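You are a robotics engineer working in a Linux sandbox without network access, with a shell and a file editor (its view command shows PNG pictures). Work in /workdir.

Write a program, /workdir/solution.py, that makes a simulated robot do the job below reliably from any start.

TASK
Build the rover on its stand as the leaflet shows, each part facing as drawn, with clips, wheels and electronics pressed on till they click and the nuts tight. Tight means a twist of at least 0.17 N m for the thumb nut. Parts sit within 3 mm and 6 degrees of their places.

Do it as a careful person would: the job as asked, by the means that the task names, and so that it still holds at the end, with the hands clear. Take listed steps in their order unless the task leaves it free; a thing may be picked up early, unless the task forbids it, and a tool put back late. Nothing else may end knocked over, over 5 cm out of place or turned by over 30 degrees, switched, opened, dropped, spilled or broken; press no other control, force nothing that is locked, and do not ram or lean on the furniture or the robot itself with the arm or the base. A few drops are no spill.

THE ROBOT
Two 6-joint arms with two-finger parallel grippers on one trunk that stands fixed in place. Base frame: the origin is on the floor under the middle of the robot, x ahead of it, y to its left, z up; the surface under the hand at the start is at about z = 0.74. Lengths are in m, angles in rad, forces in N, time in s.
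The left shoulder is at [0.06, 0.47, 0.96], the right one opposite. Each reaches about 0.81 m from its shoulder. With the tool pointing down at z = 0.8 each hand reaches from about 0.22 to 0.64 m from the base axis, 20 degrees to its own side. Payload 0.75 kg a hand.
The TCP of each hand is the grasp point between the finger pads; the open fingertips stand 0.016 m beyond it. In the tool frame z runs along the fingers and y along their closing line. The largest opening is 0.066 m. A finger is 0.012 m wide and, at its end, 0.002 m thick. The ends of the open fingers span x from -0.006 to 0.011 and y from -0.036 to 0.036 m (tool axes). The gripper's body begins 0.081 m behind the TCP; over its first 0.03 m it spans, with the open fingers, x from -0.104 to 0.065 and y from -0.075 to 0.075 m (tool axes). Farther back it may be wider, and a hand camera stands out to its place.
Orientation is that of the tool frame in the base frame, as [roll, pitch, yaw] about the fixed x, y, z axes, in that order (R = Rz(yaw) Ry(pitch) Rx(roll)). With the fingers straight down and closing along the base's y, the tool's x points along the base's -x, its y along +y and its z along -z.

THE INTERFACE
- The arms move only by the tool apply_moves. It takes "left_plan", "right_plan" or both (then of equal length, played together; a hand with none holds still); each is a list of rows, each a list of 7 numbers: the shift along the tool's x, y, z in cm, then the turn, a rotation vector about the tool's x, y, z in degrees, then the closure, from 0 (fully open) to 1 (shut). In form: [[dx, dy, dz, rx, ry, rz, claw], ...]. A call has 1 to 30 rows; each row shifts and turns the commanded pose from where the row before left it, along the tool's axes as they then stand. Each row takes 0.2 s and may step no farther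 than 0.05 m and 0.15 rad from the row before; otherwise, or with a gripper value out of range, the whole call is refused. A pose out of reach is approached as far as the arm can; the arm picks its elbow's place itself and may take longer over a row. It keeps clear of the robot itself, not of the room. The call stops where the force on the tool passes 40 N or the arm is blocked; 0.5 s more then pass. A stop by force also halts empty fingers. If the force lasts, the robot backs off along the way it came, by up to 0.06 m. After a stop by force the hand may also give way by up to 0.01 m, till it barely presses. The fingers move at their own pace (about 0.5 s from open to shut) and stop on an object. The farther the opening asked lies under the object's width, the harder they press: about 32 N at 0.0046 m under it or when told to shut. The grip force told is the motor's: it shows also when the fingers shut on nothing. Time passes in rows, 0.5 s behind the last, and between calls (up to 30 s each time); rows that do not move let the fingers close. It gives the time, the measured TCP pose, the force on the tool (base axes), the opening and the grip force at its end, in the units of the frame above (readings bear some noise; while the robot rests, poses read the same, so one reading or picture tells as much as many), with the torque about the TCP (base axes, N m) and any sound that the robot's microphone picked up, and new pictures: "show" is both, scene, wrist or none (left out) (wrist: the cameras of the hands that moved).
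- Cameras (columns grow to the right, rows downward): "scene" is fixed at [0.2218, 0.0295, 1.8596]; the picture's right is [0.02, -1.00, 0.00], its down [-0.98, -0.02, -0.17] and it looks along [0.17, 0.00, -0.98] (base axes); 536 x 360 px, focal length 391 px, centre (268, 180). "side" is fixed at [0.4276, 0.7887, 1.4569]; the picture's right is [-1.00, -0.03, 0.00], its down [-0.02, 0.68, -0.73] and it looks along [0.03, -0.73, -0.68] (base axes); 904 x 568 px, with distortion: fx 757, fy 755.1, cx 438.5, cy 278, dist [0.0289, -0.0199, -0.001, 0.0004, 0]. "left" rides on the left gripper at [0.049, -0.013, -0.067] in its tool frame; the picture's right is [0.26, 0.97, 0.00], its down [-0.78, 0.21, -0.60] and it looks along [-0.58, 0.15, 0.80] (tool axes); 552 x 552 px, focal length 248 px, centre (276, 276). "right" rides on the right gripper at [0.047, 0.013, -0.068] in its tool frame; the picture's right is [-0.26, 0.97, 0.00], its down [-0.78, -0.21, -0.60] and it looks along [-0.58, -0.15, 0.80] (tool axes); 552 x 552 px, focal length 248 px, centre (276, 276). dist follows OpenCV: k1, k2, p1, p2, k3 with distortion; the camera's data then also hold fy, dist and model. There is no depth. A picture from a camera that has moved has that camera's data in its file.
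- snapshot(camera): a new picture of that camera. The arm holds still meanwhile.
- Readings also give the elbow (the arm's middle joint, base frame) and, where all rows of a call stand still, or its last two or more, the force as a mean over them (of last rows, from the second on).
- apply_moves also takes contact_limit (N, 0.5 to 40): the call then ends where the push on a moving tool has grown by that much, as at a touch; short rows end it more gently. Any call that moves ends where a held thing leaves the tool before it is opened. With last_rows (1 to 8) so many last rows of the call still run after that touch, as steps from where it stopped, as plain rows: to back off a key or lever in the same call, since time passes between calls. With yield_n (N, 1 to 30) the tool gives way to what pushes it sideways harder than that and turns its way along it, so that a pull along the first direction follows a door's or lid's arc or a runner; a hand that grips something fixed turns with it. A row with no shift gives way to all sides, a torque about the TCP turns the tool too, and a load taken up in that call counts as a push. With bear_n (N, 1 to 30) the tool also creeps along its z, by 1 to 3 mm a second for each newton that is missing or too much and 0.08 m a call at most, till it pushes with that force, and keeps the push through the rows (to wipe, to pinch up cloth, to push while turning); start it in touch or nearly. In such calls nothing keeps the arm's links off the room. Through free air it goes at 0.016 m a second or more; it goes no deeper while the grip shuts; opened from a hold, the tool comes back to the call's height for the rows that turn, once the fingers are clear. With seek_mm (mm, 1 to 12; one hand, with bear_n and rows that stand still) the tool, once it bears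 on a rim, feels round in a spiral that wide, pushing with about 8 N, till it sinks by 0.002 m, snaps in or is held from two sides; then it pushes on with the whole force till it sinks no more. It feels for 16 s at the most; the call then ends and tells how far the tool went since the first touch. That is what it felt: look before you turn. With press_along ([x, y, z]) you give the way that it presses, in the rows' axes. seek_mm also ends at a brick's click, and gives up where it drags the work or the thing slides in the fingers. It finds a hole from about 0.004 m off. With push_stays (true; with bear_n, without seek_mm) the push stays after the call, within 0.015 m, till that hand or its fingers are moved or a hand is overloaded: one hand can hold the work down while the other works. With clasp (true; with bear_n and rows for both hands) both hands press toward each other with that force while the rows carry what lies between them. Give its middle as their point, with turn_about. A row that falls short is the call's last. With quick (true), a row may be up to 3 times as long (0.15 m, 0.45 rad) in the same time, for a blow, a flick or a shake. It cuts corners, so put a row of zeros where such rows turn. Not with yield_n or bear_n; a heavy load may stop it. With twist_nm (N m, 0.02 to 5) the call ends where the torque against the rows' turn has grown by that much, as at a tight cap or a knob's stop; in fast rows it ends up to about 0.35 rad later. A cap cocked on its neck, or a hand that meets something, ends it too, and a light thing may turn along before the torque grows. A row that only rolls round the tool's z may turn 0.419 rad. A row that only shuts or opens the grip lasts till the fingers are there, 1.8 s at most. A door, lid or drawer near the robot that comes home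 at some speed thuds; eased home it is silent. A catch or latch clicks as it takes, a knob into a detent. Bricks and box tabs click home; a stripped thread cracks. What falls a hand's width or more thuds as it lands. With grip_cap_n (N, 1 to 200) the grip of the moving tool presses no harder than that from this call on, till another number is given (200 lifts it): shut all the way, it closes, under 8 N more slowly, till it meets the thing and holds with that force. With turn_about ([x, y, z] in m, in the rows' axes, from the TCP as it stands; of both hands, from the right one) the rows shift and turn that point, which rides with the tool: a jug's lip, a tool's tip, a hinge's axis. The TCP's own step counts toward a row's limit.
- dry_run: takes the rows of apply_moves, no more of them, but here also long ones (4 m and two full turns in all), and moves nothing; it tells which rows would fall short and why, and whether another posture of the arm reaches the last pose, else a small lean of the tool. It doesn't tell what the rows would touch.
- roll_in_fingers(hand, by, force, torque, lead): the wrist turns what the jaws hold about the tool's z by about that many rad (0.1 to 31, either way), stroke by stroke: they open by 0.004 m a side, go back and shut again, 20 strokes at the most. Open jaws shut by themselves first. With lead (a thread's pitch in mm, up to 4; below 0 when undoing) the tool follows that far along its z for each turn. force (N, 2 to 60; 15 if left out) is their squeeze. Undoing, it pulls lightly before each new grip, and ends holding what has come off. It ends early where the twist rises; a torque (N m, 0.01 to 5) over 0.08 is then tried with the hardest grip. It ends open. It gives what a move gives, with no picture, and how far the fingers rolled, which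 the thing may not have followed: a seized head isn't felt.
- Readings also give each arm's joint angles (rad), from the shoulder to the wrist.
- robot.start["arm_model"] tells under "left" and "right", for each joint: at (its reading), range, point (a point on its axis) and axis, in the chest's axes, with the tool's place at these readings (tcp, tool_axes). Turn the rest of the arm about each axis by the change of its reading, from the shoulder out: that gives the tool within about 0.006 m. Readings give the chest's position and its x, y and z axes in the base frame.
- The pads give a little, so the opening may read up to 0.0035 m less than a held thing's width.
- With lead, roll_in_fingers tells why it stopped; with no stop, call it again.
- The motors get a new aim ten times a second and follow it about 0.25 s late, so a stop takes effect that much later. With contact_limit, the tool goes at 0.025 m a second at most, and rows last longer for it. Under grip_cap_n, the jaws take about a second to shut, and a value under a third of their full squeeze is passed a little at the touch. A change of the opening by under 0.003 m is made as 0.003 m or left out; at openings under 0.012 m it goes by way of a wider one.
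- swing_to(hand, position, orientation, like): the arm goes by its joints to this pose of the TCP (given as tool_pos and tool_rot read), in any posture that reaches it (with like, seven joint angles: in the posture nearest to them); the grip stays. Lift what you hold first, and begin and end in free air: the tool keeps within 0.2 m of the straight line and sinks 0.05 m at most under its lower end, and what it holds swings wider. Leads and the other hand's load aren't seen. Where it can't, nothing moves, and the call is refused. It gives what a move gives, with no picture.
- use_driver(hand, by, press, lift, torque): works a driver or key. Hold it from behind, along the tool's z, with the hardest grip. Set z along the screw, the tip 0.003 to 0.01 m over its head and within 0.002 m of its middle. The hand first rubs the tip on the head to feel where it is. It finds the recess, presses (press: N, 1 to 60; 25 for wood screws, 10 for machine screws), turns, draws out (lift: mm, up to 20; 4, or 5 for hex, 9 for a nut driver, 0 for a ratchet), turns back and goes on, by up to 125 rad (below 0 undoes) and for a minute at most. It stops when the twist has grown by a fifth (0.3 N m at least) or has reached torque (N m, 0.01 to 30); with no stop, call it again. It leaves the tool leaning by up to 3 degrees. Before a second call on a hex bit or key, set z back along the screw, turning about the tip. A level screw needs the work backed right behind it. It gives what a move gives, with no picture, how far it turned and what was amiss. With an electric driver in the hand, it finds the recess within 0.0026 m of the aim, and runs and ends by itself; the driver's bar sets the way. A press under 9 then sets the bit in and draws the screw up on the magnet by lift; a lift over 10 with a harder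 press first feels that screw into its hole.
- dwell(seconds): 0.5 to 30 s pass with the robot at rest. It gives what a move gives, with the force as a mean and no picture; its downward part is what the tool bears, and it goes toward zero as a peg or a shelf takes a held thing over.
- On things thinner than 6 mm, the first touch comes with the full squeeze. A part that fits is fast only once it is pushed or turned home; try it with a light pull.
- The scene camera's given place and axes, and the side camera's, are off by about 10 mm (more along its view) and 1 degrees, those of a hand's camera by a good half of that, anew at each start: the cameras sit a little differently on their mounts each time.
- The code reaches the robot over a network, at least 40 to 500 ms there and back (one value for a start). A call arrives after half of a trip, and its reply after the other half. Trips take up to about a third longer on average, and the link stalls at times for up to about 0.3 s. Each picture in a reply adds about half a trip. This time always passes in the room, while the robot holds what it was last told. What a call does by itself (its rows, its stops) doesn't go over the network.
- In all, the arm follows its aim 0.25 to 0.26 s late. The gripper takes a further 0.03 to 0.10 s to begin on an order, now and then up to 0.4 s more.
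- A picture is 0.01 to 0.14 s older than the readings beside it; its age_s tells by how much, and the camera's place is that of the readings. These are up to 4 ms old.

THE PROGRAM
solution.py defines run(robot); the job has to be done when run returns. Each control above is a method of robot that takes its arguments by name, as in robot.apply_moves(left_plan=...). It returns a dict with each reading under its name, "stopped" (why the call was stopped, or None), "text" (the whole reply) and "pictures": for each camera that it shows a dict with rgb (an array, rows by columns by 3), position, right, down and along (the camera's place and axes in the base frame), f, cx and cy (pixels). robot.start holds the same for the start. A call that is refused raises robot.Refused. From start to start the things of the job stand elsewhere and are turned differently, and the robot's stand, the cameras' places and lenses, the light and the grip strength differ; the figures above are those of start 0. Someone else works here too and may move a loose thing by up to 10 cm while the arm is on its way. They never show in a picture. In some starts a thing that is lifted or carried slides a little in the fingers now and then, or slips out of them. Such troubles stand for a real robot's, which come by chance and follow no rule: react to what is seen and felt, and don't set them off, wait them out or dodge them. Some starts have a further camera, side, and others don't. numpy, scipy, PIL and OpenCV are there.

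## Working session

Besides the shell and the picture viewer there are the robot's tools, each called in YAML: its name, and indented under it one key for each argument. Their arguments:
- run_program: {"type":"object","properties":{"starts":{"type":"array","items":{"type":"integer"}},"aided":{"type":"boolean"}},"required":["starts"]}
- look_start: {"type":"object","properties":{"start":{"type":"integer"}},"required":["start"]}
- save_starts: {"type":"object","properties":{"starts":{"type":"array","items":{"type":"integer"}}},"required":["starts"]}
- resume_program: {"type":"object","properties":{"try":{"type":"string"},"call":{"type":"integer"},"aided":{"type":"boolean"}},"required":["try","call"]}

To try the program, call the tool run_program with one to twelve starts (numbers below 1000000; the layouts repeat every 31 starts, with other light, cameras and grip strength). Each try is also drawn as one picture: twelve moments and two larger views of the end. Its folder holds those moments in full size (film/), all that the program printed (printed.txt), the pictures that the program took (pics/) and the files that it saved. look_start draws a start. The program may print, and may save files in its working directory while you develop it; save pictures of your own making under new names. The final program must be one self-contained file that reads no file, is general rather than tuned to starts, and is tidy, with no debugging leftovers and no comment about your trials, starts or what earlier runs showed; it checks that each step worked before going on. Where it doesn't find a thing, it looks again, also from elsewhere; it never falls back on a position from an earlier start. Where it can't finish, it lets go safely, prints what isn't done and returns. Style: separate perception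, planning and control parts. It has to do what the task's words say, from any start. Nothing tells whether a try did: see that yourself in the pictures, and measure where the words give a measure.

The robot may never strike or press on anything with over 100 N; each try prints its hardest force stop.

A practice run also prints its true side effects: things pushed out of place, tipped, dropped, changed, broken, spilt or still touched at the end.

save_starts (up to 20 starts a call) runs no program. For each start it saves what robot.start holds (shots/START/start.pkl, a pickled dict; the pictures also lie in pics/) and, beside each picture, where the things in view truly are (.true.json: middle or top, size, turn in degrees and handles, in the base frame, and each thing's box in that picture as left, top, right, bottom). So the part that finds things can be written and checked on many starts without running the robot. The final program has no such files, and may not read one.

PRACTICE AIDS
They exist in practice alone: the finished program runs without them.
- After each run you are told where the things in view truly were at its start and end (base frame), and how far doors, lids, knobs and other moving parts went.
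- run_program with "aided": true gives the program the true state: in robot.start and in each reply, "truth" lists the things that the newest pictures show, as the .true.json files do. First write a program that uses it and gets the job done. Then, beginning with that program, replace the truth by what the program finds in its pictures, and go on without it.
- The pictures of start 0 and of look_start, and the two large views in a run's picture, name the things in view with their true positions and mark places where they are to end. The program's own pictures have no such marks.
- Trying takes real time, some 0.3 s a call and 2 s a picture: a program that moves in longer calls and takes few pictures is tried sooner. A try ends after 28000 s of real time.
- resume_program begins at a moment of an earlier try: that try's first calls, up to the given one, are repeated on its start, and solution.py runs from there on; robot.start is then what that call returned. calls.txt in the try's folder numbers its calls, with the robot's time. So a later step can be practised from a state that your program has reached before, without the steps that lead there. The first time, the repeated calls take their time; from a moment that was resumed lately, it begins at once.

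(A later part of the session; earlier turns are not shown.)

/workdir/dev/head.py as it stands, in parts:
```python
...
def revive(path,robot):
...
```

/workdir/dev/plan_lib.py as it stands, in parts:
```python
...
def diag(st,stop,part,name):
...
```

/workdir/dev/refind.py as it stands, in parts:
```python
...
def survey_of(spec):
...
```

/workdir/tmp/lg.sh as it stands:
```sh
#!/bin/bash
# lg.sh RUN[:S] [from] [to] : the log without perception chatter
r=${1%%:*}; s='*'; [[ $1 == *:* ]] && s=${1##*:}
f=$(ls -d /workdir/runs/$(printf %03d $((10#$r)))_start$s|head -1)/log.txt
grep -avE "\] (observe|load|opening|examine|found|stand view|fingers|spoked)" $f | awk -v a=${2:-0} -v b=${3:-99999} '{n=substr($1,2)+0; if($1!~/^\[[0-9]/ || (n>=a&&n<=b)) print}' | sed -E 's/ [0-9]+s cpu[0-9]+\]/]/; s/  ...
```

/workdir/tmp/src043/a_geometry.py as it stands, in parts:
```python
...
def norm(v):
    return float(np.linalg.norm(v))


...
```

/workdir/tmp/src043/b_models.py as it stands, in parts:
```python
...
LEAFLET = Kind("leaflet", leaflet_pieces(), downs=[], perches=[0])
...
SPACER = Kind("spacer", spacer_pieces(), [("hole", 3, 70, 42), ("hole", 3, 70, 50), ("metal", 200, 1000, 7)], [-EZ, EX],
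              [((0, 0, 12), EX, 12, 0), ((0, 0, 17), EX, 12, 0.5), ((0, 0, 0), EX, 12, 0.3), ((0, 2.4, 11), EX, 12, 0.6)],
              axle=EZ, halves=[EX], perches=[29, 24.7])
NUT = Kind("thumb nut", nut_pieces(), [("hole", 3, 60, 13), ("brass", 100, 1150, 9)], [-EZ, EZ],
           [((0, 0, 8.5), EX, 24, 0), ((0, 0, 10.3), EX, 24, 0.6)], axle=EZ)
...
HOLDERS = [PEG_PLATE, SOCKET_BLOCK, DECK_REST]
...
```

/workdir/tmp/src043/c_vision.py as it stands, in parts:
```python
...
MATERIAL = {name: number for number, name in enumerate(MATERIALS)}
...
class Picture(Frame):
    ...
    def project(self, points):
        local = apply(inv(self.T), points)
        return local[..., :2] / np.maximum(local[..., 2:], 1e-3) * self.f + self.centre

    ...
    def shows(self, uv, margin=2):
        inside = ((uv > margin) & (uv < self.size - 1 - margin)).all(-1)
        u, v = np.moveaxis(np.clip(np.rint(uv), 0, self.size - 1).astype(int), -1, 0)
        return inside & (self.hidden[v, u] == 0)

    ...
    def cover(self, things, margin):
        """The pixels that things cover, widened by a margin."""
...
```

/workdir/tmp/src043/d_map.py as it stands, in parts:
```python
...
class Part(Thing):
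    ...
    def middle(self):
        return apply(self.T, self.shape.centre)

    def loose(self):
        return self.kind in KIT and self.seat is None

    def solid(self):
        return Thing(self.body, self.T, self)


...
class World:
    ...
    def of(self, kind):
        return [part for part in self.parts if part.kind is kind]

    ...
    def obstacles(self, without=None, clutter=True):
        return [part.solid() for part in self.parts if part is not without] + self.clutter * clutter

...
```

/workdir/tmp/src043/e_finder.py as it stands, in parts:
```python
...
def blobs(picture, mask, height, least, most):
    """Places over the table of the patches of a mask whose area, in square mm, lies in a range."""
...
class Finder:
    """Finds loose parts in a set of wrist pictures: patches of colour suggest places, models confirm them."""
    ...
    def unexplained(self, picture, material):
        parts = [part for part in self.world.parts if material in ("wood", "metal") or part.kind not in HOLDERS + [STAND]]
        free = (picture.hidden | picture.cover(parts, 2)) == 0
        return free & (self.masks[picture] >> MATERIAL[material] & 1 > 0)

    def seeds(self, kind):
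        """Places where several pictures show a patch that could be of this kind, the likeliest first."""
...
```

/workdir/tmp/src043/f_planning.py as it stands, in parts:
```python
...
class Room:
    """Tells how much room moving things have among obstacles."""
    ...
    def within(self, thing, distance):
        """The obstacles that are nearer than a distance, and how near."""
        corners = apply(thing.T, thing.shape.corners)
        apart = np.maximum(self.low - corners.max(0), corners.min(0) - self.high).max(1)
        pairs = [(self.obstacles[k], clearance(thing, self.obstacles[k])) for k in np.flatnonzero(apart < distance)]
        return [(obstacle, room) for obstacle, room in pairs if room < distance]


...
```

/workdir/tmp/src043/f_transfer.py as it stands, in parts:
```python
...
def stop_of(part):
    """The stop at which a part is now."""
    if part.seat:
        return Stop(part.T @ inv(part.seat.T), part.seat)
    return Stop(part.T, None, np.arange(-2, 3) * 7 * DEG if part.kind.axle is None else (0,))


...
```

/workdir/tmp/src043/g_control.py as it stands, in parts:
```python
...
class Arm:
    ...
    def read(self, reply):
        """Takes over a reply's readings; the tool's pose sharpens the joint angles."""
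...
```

View /workdir/tmp/a.png

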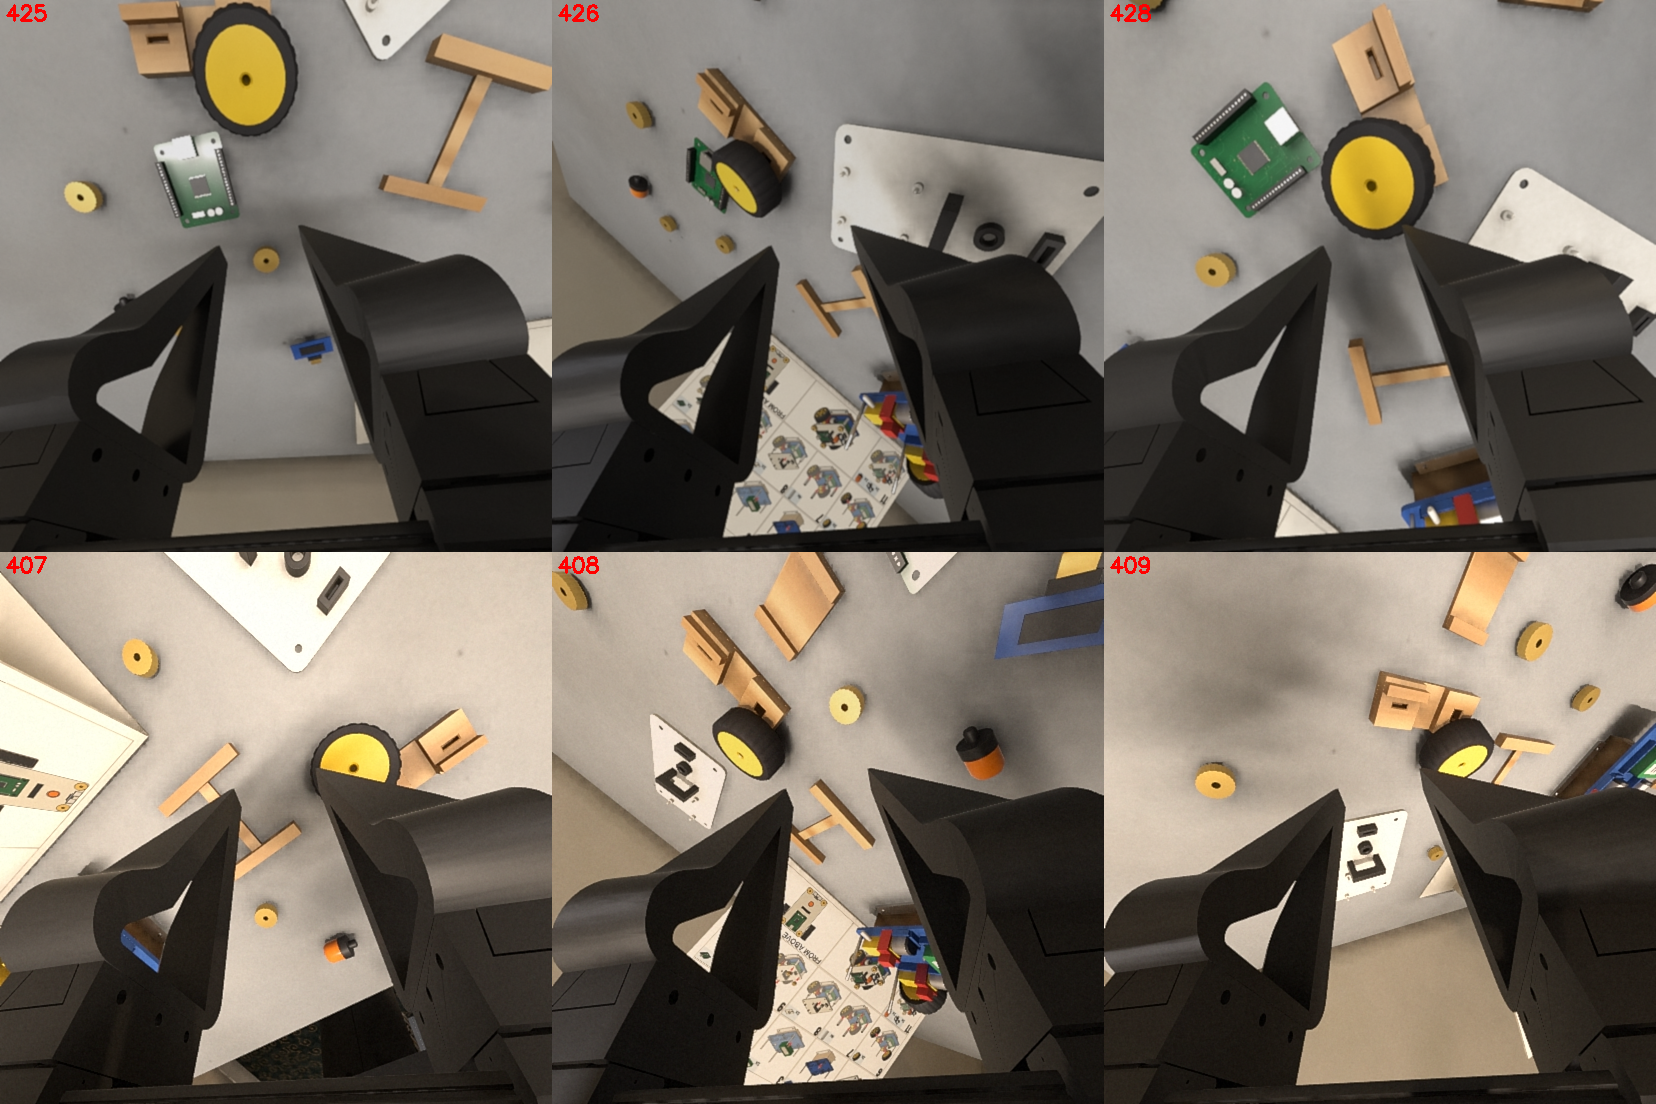

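```bash
cd /workdir; for d in runs/0{38,40,42,43}_*; do n=$(grep -ac "left the tool" $d/log.txt); g=$(grep -a "\] opening 0 " $d/log.txt | awk '{print $NF}' | sort -n | awk '{a[NR]=$1} END{print a[int(NR/2)+1]}'); s=$(grep -a "SLIP" $d/log.txt | wc -l); echo -n "${d#runs/}:drops$n,grip$g,slips$s  "; done; echo; tmp/lg.sh 43:93 498 520 | cut -c1-170; echo; tmp/lg.sh 43:93 932 960 | cut -c1-170; echo; tmp/lg.sh 43:116 156 180 | cut -c1-170
```

```text
038_start35:drops0,grip33.0,slips8  038_start45:drops2,grip33.0,slips10  038_start46:drops0,grip28.9,slips5  038_start47:drops0,grip33.1,slips7  038_start49:drops2,grip32.8,slips4  038_start51:drops0,grip30.0,slips3  038_start52:drops0,grip31.1,slips2  038_start53:drops0,grip30.8,slips0  040_start31:drops0,grip33.0,slips5  040_start32:drops0,grip33.0,slips16  040_start33:drops0,grip33.0,slips3  040_start38:drops0,grip27.0,slips6  040_start44:drops0,grip33.0,slips7  040_start48:drops0,grip25.0,slips10  040_start55:drops0,grip27.0,slips7  040_start56:drops1,grip33.0,slips4  040_start58:drops0,grip28.0,slips1  040_start59:drops0,grip24.0,slips15  040_start60:drops0,grip33.0,slips6  040_start61:drops1,grip27.0,slips0  042_start62:drops0,grip26.9,slips15  042_start64:drops0,grip33.2,slips0  042_start65:drops0,grip26.0,slips5  042_start66:drops1,grip33.0,slips9  042_start67:drops0,grip33.0,slips5  042_start68:drops0,grip27.1,slips5  042_start70:drops0,grip33.0,slips3  042_start71:drops0,grip33.0,slips7  042_start72:drops0,grip33.2,slips0  042_start75:drops1,grip30.9,slips10  042_start90:drops0,grip33.0,slips8  042_start92:drops0,grip30.1,slips2  043_start101:drops0,grip33.0,slips1  043_start103:drops0,grip33.0,slips0  043_start104:drops1,grip32.9,slips3  043_start105:drops1,grip32.1,slips3  043_start106:drops0,grip33.0,slips0  043_start112:drops0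,grip33.1,slips1  043_start116:drops1,grip33.0,slips4  043_start121:drops0,grip33.1,slips3  043_start93:drops2,grip33.0,slips3  043_start95:drops0,grip33.0,slips3  043_start96:drops0,grip33.0,slips0  043_start99:drops0,grip28.0,slips2  
[499] pinpoint upper deck 0.83 0.5
[503] reached [-0.21 0.18 -1.92]
[504] settle 0.79 [-0.04 0. 0.09 0.23 0.06 -0.14] pinch at [ 2.5 0.05 13.28]
[506] STOPPED right stopped in row 25 (right hand): the held thing left the tool; the commanded pose is now the measured one
[506] TROUBLE the arm was stopped on its way
[517] plan upper deck 3.2 | l w44 [369. 74. 744.] tilt 10 | l w44 [528. 102. 829.] tilt 10 

[933] pinpoint thumb nut 0.9 1.7
[937] reached [ 1.67 -1.22 2.23]
[938] settle 0.72 [-0.33 -0.68 0.02 0. 0.61 -0.2 ] pinch at [1.52 0.13 8.97]
[940] STOPPED left stopped in row 6 (left hand): the held thing left the tool; the commanded pose is now the measured one
[940] TROUBLE the arm was stopped on its way
[950] plan thumb nut 3.8 | l w24 [347. 52. 740.] tilt 15 | l w24 [601. 145. 829.] tilt 15 
[952] pinpoint thumb nut 0.86 0.6
[956] reached [-0.47 -0.24 -0.68]
[957] settle 0.74 [-0.13 0.54 0.2 -1.44 0.67 5.68] pinch at [ 3.35 0.14 12.27]

[157] pinpoint battery 0.98 0.4
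[161] reached [ 0.13 -0.06 -0.12]
[162] settle 0.83 [ 0.1 0. -0.21 0.1 0.02 -0.14] pinch at [ 2.87 0.06 11.69]
[163] STOPPED right stopped in row 10 (right hand): the held thing left the tool; the commanded pose is now the measured one
[163] TROUBLE the arm was stopped
[173] plan battery 3.7 | r w38 [ 470. -479. 740.] tilt 5 | r w38 [391. -51. 784.] tilt 5 
[175] pinpoint battery 0.98 0.3
[179] reached [-0.1 -0.01 0.64]
[180] settle 0.85 [-0.48 -0.34 -0.39 -0.03 0.01 0.02] pinch at [ 3.29 0.09 10.88]
```

```bash
cd /workdir; for d in runs/043_*; do echo "${d#runs/}: $(grep -a "SLIP" $d/log.txt | sed -E 's/ [0-9]+s cpu[0-9]+\]/]/; s/  +/ /g; s/SLIP//; s/(\.[0-9])[0-9]/\1/g' | cut -d']' -f1,2 | tr '\n' ';' | cut -c1-420)"; done
```

```text
043_start101: [289]  [-0.1 0. -0.0 -0.0 -0.4 -0.1;
043_start103: 
043_start104: [269]  [-0.3 0.0 2.4 -0.4 -3.0 -0.8;[270]  [-0.7 -0. 6.5 -0.5 -6.6 -0.0;[334]  [ 1.4 0.1 0.3 -0.4 0.4 -0.4 ;
043_start105: [198]  [ 0.0 0.0 -0.6 -1.7 -2.6 -0.0;[241]  [ 1.6 -0.3 -1.9 -1.2 5.0 -0. ;[361]  [ 3.8 0.0 14.0 0.0 20.3 -0.7;
043_start106: 
043_start112: [314]  [-0.4 0. -0.5 0. -3.7 0. ;
043_start116: [223]  [-1.5 -0.0 3.9 0.2 -7.6 -0.7;[266]  [-0.9 -0.2 3.9 1.0 2.2 0.1;[362]  [ 1.3 0.3 -0.1 -0.3 8.0 0.2;[427]  [ 2.4 -0.2 1.0 0.3 0.3 0.0;
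043_start121: [339]  [-1.1 -0.0 0.7 -0.2 -0.2 -0.0;[444]  [ 0.5 -0. 0.1 0.0 2.0 0. ;[449]  [1.1 0.0 0.0 0.0 3.2 0.0;
043_start93: [106]  [-0.4 0.0 2.4 -0.4 -3. 0.0;[192]  [-2.0 0.0 8.1 -0.2 -9.8 -0.5;[536]  [-0.7 -0.0 0.0 0.0 -1.9 -0. ;
043_start95: [375]  [ 0.0 0.1 -0.3 -0.0 -0.6 -0.4;[511]  [ 0.4 -0.1 -2.7 -0.5 -3.9 -0.4;[580]  [-1.1 0.1 0.0 -0.1 -3.1 0.0;
043_start96: 
043_start99: [370]  [ 0.1 -0.0 1.6 -0.6 -0.4 -0.0;[1200]  [-0.0 -0.0 0.5 -0.5 2.5 -0.1;
```

```bash
cd /workdir; tmp/lg.sh 43:93 1262 1286 | cut -c1-170 | tail -8; ls runs/043_start93/state12*; cat > tmp/d9.py <<'E'
exec(open('/workdir/dev/plan_lib.py').read())
f=sorted(glob.glob('/workdir/runs/043_start93/state12*.pkl'))[-1]
st=revive(f,None);W=st.world
for p in W.parts:
    if p.loose() or p.kind in HOLDERS or p.kind is LEAFLET: print(p.kind.name,p.middle().round(),p.T[2,:3].round(1),end='; ')
print()
for p in W.of(NUT):
    if p.loose():
        diag(st,stop_of(p),p,'nut');print([(o.part.kind.name if o.part else 'clutter',round(d)) for o,d in Room(st.world.obstacles(p)).within(p.solid(),29)])
E
python3 tmp/d9.py | cut -c1-900; echo; tmp/lg.sh 43:106 560 1500 | grep -av "LOAD\|reached\|settle" | cut -c1-150 | head -20; grep -a "found" runs/043_start106/log.txt | grep -a spacer
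```

```text
[1273] plan thumb nut inf
[1278] TROUBLE no thumb nut could be brought to its seat
[1278] plan thumb nut inf
[1282] TROUBLE no thumb nut could be brought to its seat
[1282] plan thumb nut inf
[1286] TROUBLE no thumb nut could be brought to its seat
[1286] plan thumb nut inf
runs/043_start93/state1247.pkl
runs/043_start93/state127.pkl
leaflet [806. 189. 869.] [-0.  0.  1.]; chassis [586. 317. 784.] [-0. -0.  1.]; upper deck [ 673. -327.  766.] [ 0.  -0.1  1. ]; deck rest [554. -97. 746.] [-0. -0.  1.]; peg plate [535. 442. 750.] [0. 0. 1.]; socket block [ 494. -243.  750.] [ 0. -0.  1.]; board [377. -75. 746.] [0. 0. 1.]; motor [403.  16. 751.] [ 0. -0.  1.]; motor [376. 110. 751.] [ 0. -0. -1.]; wheel [ 403. -270.  776.] [0. 0. 1.]; wheel [331. 388. 776.] [-0.  -0.1  1. ]; clip [324.   9. 748.] [ 0. -1.  0.]; clip [493. 211. 748.] [-0. -1. -0.]; spacer [406. 346. 761.] [-0.  0.  1.]; spacer [541. 222. 761.] [-0.  0.  1.]; spacer [383. 206. 761.] [-0.  0.  1.]; beacon [ 441. -178.  751.] [-1.   0.2 -0. ]; thumb nut [ 490. -328.  747.] [-0.  0.  1.]; thumb nut [ 568. -289.  747.] [-0.  0.  1.]; thumb nut [656. 110. 746.] [-0. -0.  1.]; battery [345. 165. 751.] [-0. -0.  1.]; sensor [459. -29. 756.] [-0.   0.2 -1. ]; sp
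    nut [ 490. -328.  740.] up [-0.  0.  1.] rw24t-40:OK41 rw24t-30:OK65 rw24t-20:OK91 rw24t-10:OK94 rw24t0:OK88 rw24t10:OK87 rw24t20:OK76 rw24t30:OK64 rw24t40:OK51 rw24t50:OK34
[('socket block', 28)]
    nut [ 568. -289.  740.] up [-0.  0.  1.] rw24t-40:OK23 rw24t-30:OK48 rw24t-20:OK66 rw24t-10:OK90 rw24t0:OK92 rw24t10:OK92 rw24t20:OK78 rw24t30:OK58 rw24t40:OK48 rw24t50:OK26
[]
    nut [656. 110. 740.] up [-0. -0.  1.] lw24t-40:chass,stand/stand lw24t-30:space,stand/stand lw24t30:stand lw24t40:stand lw24t50:stand
[]

[571] before [ 0.19 -0.46 -64.61] [-0.02 -0.13 0.12]
[572] probe [-0. -0. 0.] 0.0 [ -0.82 0.27 -55.78] [55.78] [ 1.56 -1.25 3.66]
[573] advance [ -1.35 0.94 -46.2 ] [46.2] [-0.51 1.04 4.78]
[574] advance [ -1.42 1.11 -35.36] [35.36] [ 1.09 -0.63 3.46]
[575] advance [ -0.98 0.75 -22.52] [22.52] [-2.29 2.68 2.92]
[576] advance [ -1.04 1.05 -10.69] [10.69] [-0.57 0.55 3.23]
[577] advance [-1.98 1.79 -0.99] [0.99] [ 1.18 -0.89 5.29]
[577] seated [-1.98 1.79 -0.99]
[580] misfit spacer 1 0.78 [ 0.93 -1.23 0.26 0.62 0.7 -0. ]
[580] checkpoint 10
[580] plan spacer 3.2 | l w12 [286. 147. 761.] tilt 20 | l w12 [351. -90. 804.] tilt 20 
[582] pinpoint spacer 0.72 1.1
[594] before [ 1.16 -1.01 -60.21] [-0.58 -0.3 -0.07]
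[595] probe [-0. 0. 0.] 0.0 [ -1.19 0.13 -55.37] [55.37] [ 2.22 -5.21 2.73]
[596] advance [ -1.77 1.4 -46.6 ] [46.6] [ 0.22 -1.29 3.54]
[597] advance [ -1.68 1.24 -34.79] [34.79] [-5.26 9.52 1.29]
[598] advance [ -1.86 2.56 -26.9 ] [26.9] [-0.49 0.08 4.6 ]
[599] advance [ -1.93 3.59 -17.1 ] [17.1] [-6.97 14.37 3.53]
[600] advance [ -1.87 4.58 -11.47] [11.47] [-3.56 6.51 8.02]
[600] seated [ -1.87 4.58 -11.47]
[47 188s cpu56] found spacer 0.64 [508.73 247.14 759.6 ]
[47 188s cpu56] found spacer 0.63 [285.42 147.4  760.74]
[47 188s cpu56] found spacer 0.59 [352.67  84.05 760.55]
[1346 4121s cpu473] found spacer 0.55 [223.28  66.71 760.92]
```

```bash
cd /workdir; sed -i "s/f=sorted.*/f='\/workdir\/runs\/043_start93\/state1247.pkl'/" tmp/d9.py; python3 tmp/d9.py | cut -c1-700; tmp/lg.sh 43:93 1247 1273 | cut -c1-170 | tail -8; grep -a "examine spacer\|found" runs/043_start106/log.txt | awk '{n=substr($1,2)+0; if(n>600&&n<700||n==1346||n<80) print}' | grep -a spacer | cut -c1-130 | awk '{if ($0 ~ /\[ ?2[0-9][0-9]\./) print}' | head -20; cat tmp/crops.py | head -30
```

```text
leaflet [803. 186. 871.] [ 0. -0.  1.]; deck rest [554. -98. 745.] [-0.  0.  1.]; peg plate [535. 442. 750.] [0. 0. 1.]; socket block [ 494. -243.  750.] [ 0. -0.  1.]; board [376. -76. 746.] [0. 0. 1.]; beacon [ 441. -178.  751.] [-1.   0.2 -0.1]; sensor [459. -30. 755.] [ 0.   0.2 -1. ]; 
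[1247] misfit thumb nut 3 0.67 [-0.49 0.65 -0.16 0.08 1.27 0. ]
[1247] checkpoint 16
[1273] plan thumb nut inf
[47 188s cpu54] examine spacer [285.78 147.35 782.  ] 5 [ 0.63  0.27  0.21 -0.05]
[47 188s cpu56] examine spacer [ 282.21 -502.08  747.  ] 3 [ 0.08  0.07  0.07 -0.04]
[47 188s cpu56] found spacer 0.63 [285.42 147.4  760.74]
[661 1858s cpu181] examine spacer [ 292.35 -385.31  747.  ] 4 [ 0.06  0.05  0.06 -0.  ]
[661 1858s cpu181] examine spacer [248.45 218.36 747.  ] 2 [ 0.08  0.08  0.04 -0.07]
[661 1858s cpu182] examine spacer [ 278.45 -299.53  782.  ] 5 [ 0.05  0.05  0.02 -0.14]
[694 1963s cpu196] examine spacer [238.77 233.47 747.  ] 2 [ 0.1   0.04  0.04 -0.08]
[1346 4121s cpu473] examine spacer [223.72  66.33 782.  ] 3 [ 0.55  0.27 -0.06]
[1346 4121s cpu473] found spacer 0.55 [223.28  66.71 760.92]
# crops.py RUN:S x,y,z ... : the survey's crops around points
exec(open('/workdir/dev/refind.py').read().split("if __name__")[0])
rows=[]
for a in sys.argv[1:]:
    if ':' in a: st,rounds=survey_of(a);pics=[p for r in rounds for p in r];continue
    P=np.array(eval(a),float);c=[]
    for p in pics:
        p.place();uv=p.project(P)
        if p.shows(uv,20) and (P-p.T[:3,3])@p.T[:3,2]>0: c.append((norm(P-p.T[:3,3]),p,uv))
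    c.sort(key=lambda e:e[0]);row=[]
    for d,p,uv in c[:8]:
        h=40*p.f/((P-p.T[:3,3])@p.T[:3,2]);sc=110/h
        im=cv2.warpAffine(p.rgb[...,::-1].copy(),np.array([[sc,0,-(uv[0]-h)*sc],[0,sc,-(uv[1]-h)*sc]]),(220,220),flags=cv2.INTER_CUBIC)
        cv2.putText(im,f'{p.call} {d:.0f}',(3,14),0,0.5,(0,0,255),1);row.append(im)
    rows.append(np.hstack(row+[np.zeros((220,220,3),np.uint8)]*(8-len(row))))
cv2.imwrite('/workdir/tmp/a.png',np.vstack(rows))
```

```bash
cd /workdir; cat dev/refind.py | head -40; rm -f tmp/a.png; python3 tmp/crops.py 43:106 225,68,761 43:93 682,-384,746; grep -a "found\|examine thumb" runs/043_start93/log.txt | awk '{n=substr($1,2)+0; if(n>1247&&n<1280) print}' | cut -c1-150 | head
```

```text
# refind.py RUN:S ... : the finder again on the recorded survey pictures
exec(open('/workdir/dev/lib.py').read())
import re
def survey_of(spec):
    r,s=spec.split(':');run='/workdir/runs/%03d_start%s'%(int(r),s)
    n=min(int(re.findall(r'state(\d+)',f)[0]) for f in glob.glob(run+'/state*.pkl'))
    st=revive(f'{run}/state{n}.pkl',None);log=open(run+'/log.txt',errors='ignore').read().split('\n')
    first=max(int(l[1:].split()[0]) for l in log if 'stand view' in l);ends=sorted({int(l[1:].split()[0]) for l in log if '] examine' in l and int(l[1:].split()[0])<=n})
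    rounds=[[] for e in ends]
    for c,name,k,rep in read_tape(run+'/tape.pkl'):
        if first<c<=ends[-1] and rep.get('pictures'):
            rep=unpack(rep);hand=list(rep['pictures'])[0];arm=st.arms[HANDS.index(hand)];arm.read(rep)
            p=WristPicture(rep['pictures'][hand],arm.calibration,arm.reading,arm.opening,False);p.call=c
            rounds[int(np.searchsorted(ends,c))].append(p)
        if c>n: break
    return st,rounds
if __name__=='__main__':
  for spec in sys.argv[1:]:
    _LOG[0]=open(f'/workdir/tmp/refind{spec.split(":")[1]}.txt','w');t0=time.time()
    st,rounds=survey_of(spec);W=st.world;old=list(W.parts);W.parts=[p for p in W.parts if p.kind in (STAND,LEAFLET)];W.clutter=W.clutter[:1];W.around_deck=[]
    W.sightings=[s for s in W.sightings if s.part in W.parts];out=[]
    for k,pics in enumerate(rounds):
        st.survey=lambda n:pics;st.take_stock(list(KIT)+HOLDERS,(k,));out.append([f'{k.name}{c}' for k,c in st.missing().items()])
    new=[f'{p.kind.name}{p.middle().round()}' for p in W.parts if not any(o.kind is p.kind and norm(o.middle()-p.middle())<6 for o in old)]
    print(spec,out,'NEW',new,'%.0fs'%(time.time()-t0),flush=True)
[1273 2937s cpu204] examine thumb nut [ 687.09 -381.97  753.  ] 5 [0.75 0.51]
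[1273 2937s cpu204] found thumb nut 0.75 [ 686.56 -381.19  747.83]
```

View /workdir/tmp/a.png

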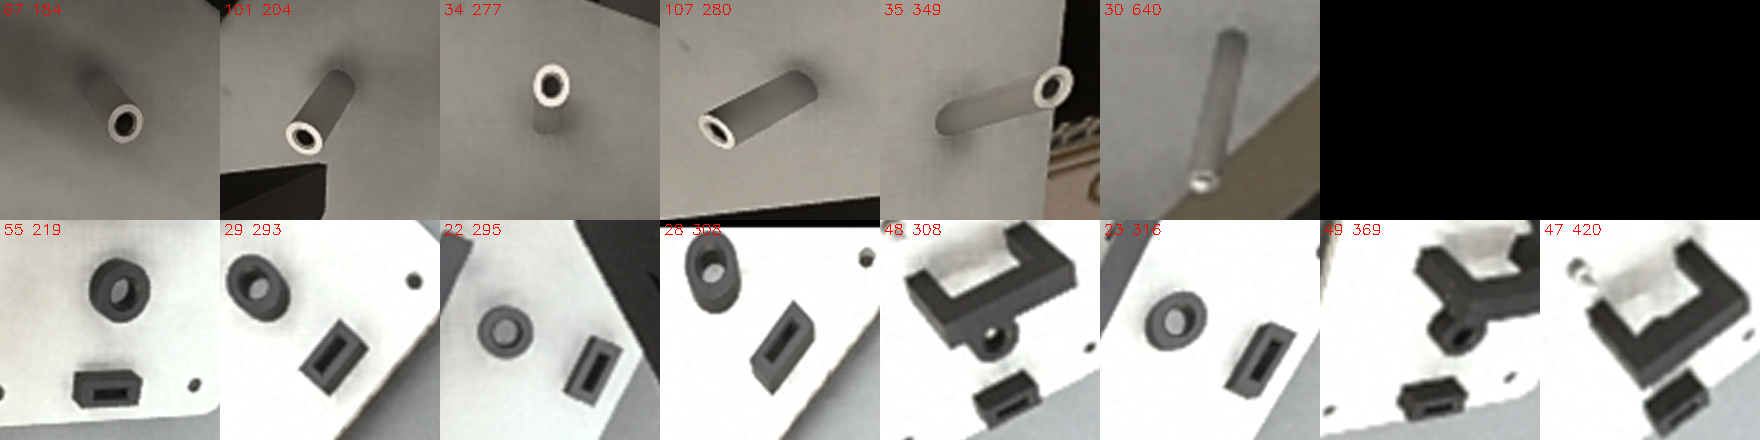

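```bash
cd /workdir; cat > tmp/d10.py <<'E'
exec(open('/workdir/dev/refind.py').read().split("if __name__")[0])
st,rounds=survey_of('43:106');W=st.world
for pics in rounds:
    f=Finder(W,pics)
    print(len(pics),[(s,p[:2].round().tolist()) for s,p in f.seeds(SPACER)[:16]])
    for p in pics:
        uv=p.project(np.array([224,67,782.]))
        if p.shows(uv,10):
            u,v=uv.round().astype(int)
            b=blobs(p,f.unexplained(p,'hole'),42,0,1e9);d=np.linalg.norm(b[:,:2]-[224,67],axis=1)
            print('  ',p.call,uv.round(),'hidden',p.hidden[v,u],'cover',p.cover(W.parts,2)[v,u],'hole',(f.masks[p][v-6:v+7,u-6:u+7]>>MATERIAL['hole']&1).sum(),d.min(initial=999).round(1),(p.levels[v-8:v+9,u-8:u+9].mean(-1)/p.SCALE).max().round(2))
E
python3 tmp/d10.py; rm -f tmp/a.png;  python3 tmp/lk.py 43:93 1275,1276,1278 "(0,0,552,552,1,3)" plain
```

```text
24 [(7, [425.0, -53.0]), (5, [607.0, 171.0]), (5, [606.0, 152.0]), (5, [592.0, 199.0]), (5, [434.0, -64.0]), (5, [607.0, 170.0]), (5, [605.0, 156.0]), (5, [592.0, 201.0]), (4, [329.0, -391.0]), (3, [703.0, -73.0]), (3, [679.0, -70.0]), (3, [608.0, -60.0]), (3, [485.0, -53.0]), (3, [758.0, 29.0]), (3, [737.0, 185.0]), (3, [607.0, 201.0])]
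   30 [200. 528.] hidden 0 cover 0 hole 0 384.5 1.2
   34 [290. 100.] hidden 0 cover 0 hole 11 0.9 1.59
   35 [529. 104.] hidden 0 cover 0 hole 6 0.6 1.17
30 [(5, [284.0, -379.0]), (3, [408.0, 275.0]), (3, [581.0, -101.0]), (3, [250.0, 208.0]), (2, [545.0, 74.0]), (1, [393.0, -195.0]), (1, [426.0, -52.0]), (1, [763.0, -148.0]), (1, [720.0, -139.0]), (1, [731.0, -139.0]), (1, [744.0, -42.0]), (1, [741.0, 95.0]), (1, [720.0, 9.0]), (1, [720.0, -97.0]), (1, [687.0, -127.0]), (1, [699.0, -158.0])]
   67 [315. 144.] hidden 0 cover 0 hole 0 184.7 1.12
30 [(23, [484.0, -54.0]), (13, [425.0, -51.0]), (7, [429.0, -187.0]), (7, [428.0, -33.0]), (5, [435.0, -172.0]), (5, [421.0, -63.0]), (5, [414.0, -57.0]), (5, [474.0, -65.0]), (5, [424.0, -72.0]), (5, [450.0, -57.0]), (5, [482.0, -26.0]), (3, [448.0, -106.0]), (3, [380.0, -161.0]), (3, [404.0, 89.0]), (3, [407.0, -254.0]), (3, [476.0, 125.0])]
   101 [179. 196.] hidden 0 cover 0 hole 6 0.7 1.6
   107 [ 69. 187.] hidden 0 cover 0 hole 11 0.9 1.48
```

View /workdir/tmp/a.png

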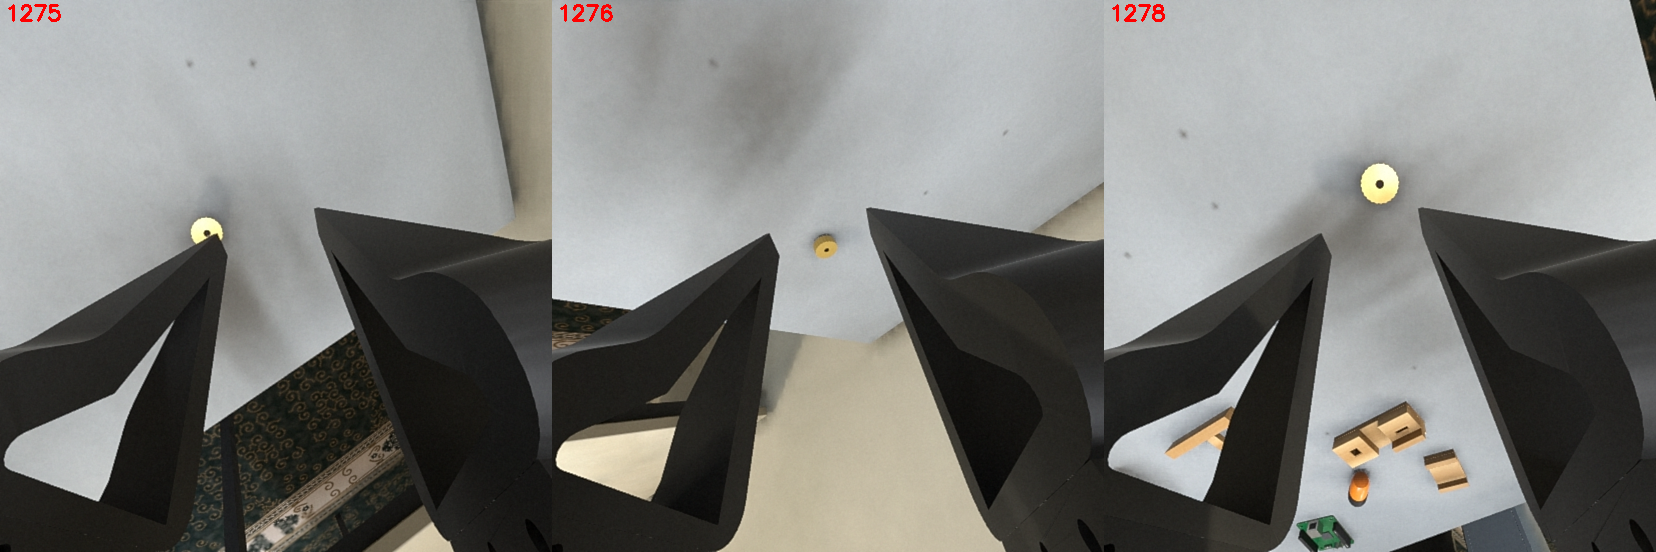

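```bash
cd /workdir; python3 - <<'E'
exec(open('/workdir/dev/plan_lib.py').read())
st=revive('/workdir/runs/043_start93/state1247.pkl',None);W=st.world
print([(c.T[:3,3].round(),c.shape.high.round()) for c in W.clutter[1:]])
E
sed -n '/^def match_poses/,$p' src/c_vision.py; sed -n '/^class Tie/,/^class Fit/p' src/c_vision.py; sed -n '/^class Fit/,/def step/p' src/c_vision.py | head -50; grep -n "def cover" -A12 src/c_vision.py
```

```text
[(array([585., 317., 740.]), array([45., 75., 18.])), (array([ 673., -329.,  740.]), array([45., 55., 11.])), (array([ 403., -271.,  740.]), array([21., 30., 11.])), (array([331., 388., 740.]), array([21., 30., 11.]))]
def match_poses(picture, shape, poses, reach, others=(), level=True):
    """Ranks poses of a shape, each shifted by up to reach mm (on its level, or across the view)."""
    middles = np.array([apply(T, shape.centre) for T in poses])
    local = apply(inv(picture.T), middles.mean(0))
    if local[2] < 20:
        return []
    scale = picture.f / local[2]
    pixels = int(np.clip(reach * scale, 2, 90))
    extent = (shape.radius + np.linalg.norm(middles - middles.mean(0), axis=1).max()) * scale * norm(local) / local[2]
    matcher = Matcher(picture, picture.project(middles.mean(0)), min(extent + pixels + 6, 420))
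    ranked = []
    for T, middle in zip(poses, middles):
        outline = Outline(picture, Thing(shape, T), others, most=70)
        if len(outline.index) > 5:
            score, shift = matcher.best_shift(outline, pixels)
            uv, eye = picture.project(middle) + shift, picture.T[:3, 3]
            moved = picture.on_level(uv, middle[2]) if level else eye + picture.rays(uv) * norm(middle - eye)
            ranked.append((score, pose(moved - middle) @ T))
    return sorted(ranked, key=lambda entry: -entry[0])
class Tie:
    """What is known of a frame's pose beforehand: relative to another frame, or to the base."""

    def __init__(self, frame, shift, turn, to=None, at=None):
        """shift, turn: how far it may be off, at the origin and in the axes of the pose at (else at its own origin)."""
        self.frame, self.to = frame, to or Frame(np.eye(4))
        self.relative = inv(self.to.T) @ frame.T
        at = pose(frame.T[:3, 3]) if at is None else at
        spread = np.r_[np.broadcast_to(shift, 3), np.broadcast_to(turn, 3)]
        self.weights = np.kron(np.eye(2), at[:3, :3].T) / spread[:, None] @ lever(at[:3, 3] - frame.T[:3, 3])


class Fit:
class Fit:
    """Adjusts frames so that the edges of things fall on their edges in pictures."""

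    def __init__(self, sights, ties, others=()):
        self.sights, self.ties = sights, ties
        self.frames = list({id(t.frame): t.frame for t in ties}.values())
        self.slot = {id(f): slice(6 * k, 6 * k + 6) for k, f in enumerate(self.frames)}
        self.others = list({id(t): t for t in [*others, *(thing for _, thing in sights)]}.values())
        self.outlines, self.information = [], np.eye(6 * len(self.frames))

    def run(self, reach=6, most=900):
        while True:
            self.outlines = [Outline(picture, thing, self.others, most) for picture, thing in self.sights]
            for outline in self.outlines:
                outline.search(max(reach, 2))
            for share in (0.6, 0.5, 0.4, 0.3):
                self.step(max(reach * share, 0.6))
            if reach <= 2:
                return self
            reach = max(reach * 0.5, 2)

    def rows(self, outline, spread):
        miss, trust = outline.misses(spread)
        pull, points = outline.pull(), outline.points()
        rows = np.zeros((len(miss), 6 * len(self.frames)))
        for frame, sign in ((outline.thing, 1), (outline.picture, -1)):
            if id(frame) in self.slot:
                rows[:, self.slot[id(frame)]] = sign * np.c_[pull, np.cross(points - frame.T[:3, 3], pull)]
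        weight = np.sqrt(trust * outline.weight) / (1.3 * spread)
        return rows * weight[:, None], miss * weight

    def tie_rows(self, tie):
        rows = np.zeros((6, 6 * len(self.frames)))
        rows[:, self.slot[id(tie.frame)]] = np.eye(6)
        if id(tie.to) in self.slot:
            rows[:, self.slot[id(tie.to)]] = -lever(tie.frame.T[:3, 3] - tie.to.T[:3, 3])
        return tie.weights @ rows, tie.weights @ gap(tie.frame.T, tie.to.T @ tie.relative)

    def step(self, spread):
103:    def cover(self, things, margin):
104-        """The pixels that things cover, widened by a margin."""
105-        mask = np.zeros_like(self.hidden)
106-        for thing in things:
107-            for solid in thing.shape.solids:
108-                corners = apply(thing.T, solid.corners)
109-                uv = self.project(corners[(corners - self.T[:3, 3]) @ self.T[:3, 2] > 2])
110-                if len(uv) > 2:
111-                    cv2.fillConvexPoly(mask, cv2.convexHull(np.clip(np.rint(uv), -9999, 9999).astype(np.int32)), 1)
112-        return cv2.dilate(mask, cv2.getStructuringElement(cv2.MORPH_ELLIPSE, (2 * margin + 1,) * 2))
113-
114-    def share_seen(self, thing):
115-        """How much of a thing lies in the picture and outside its hidden parts."""
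```

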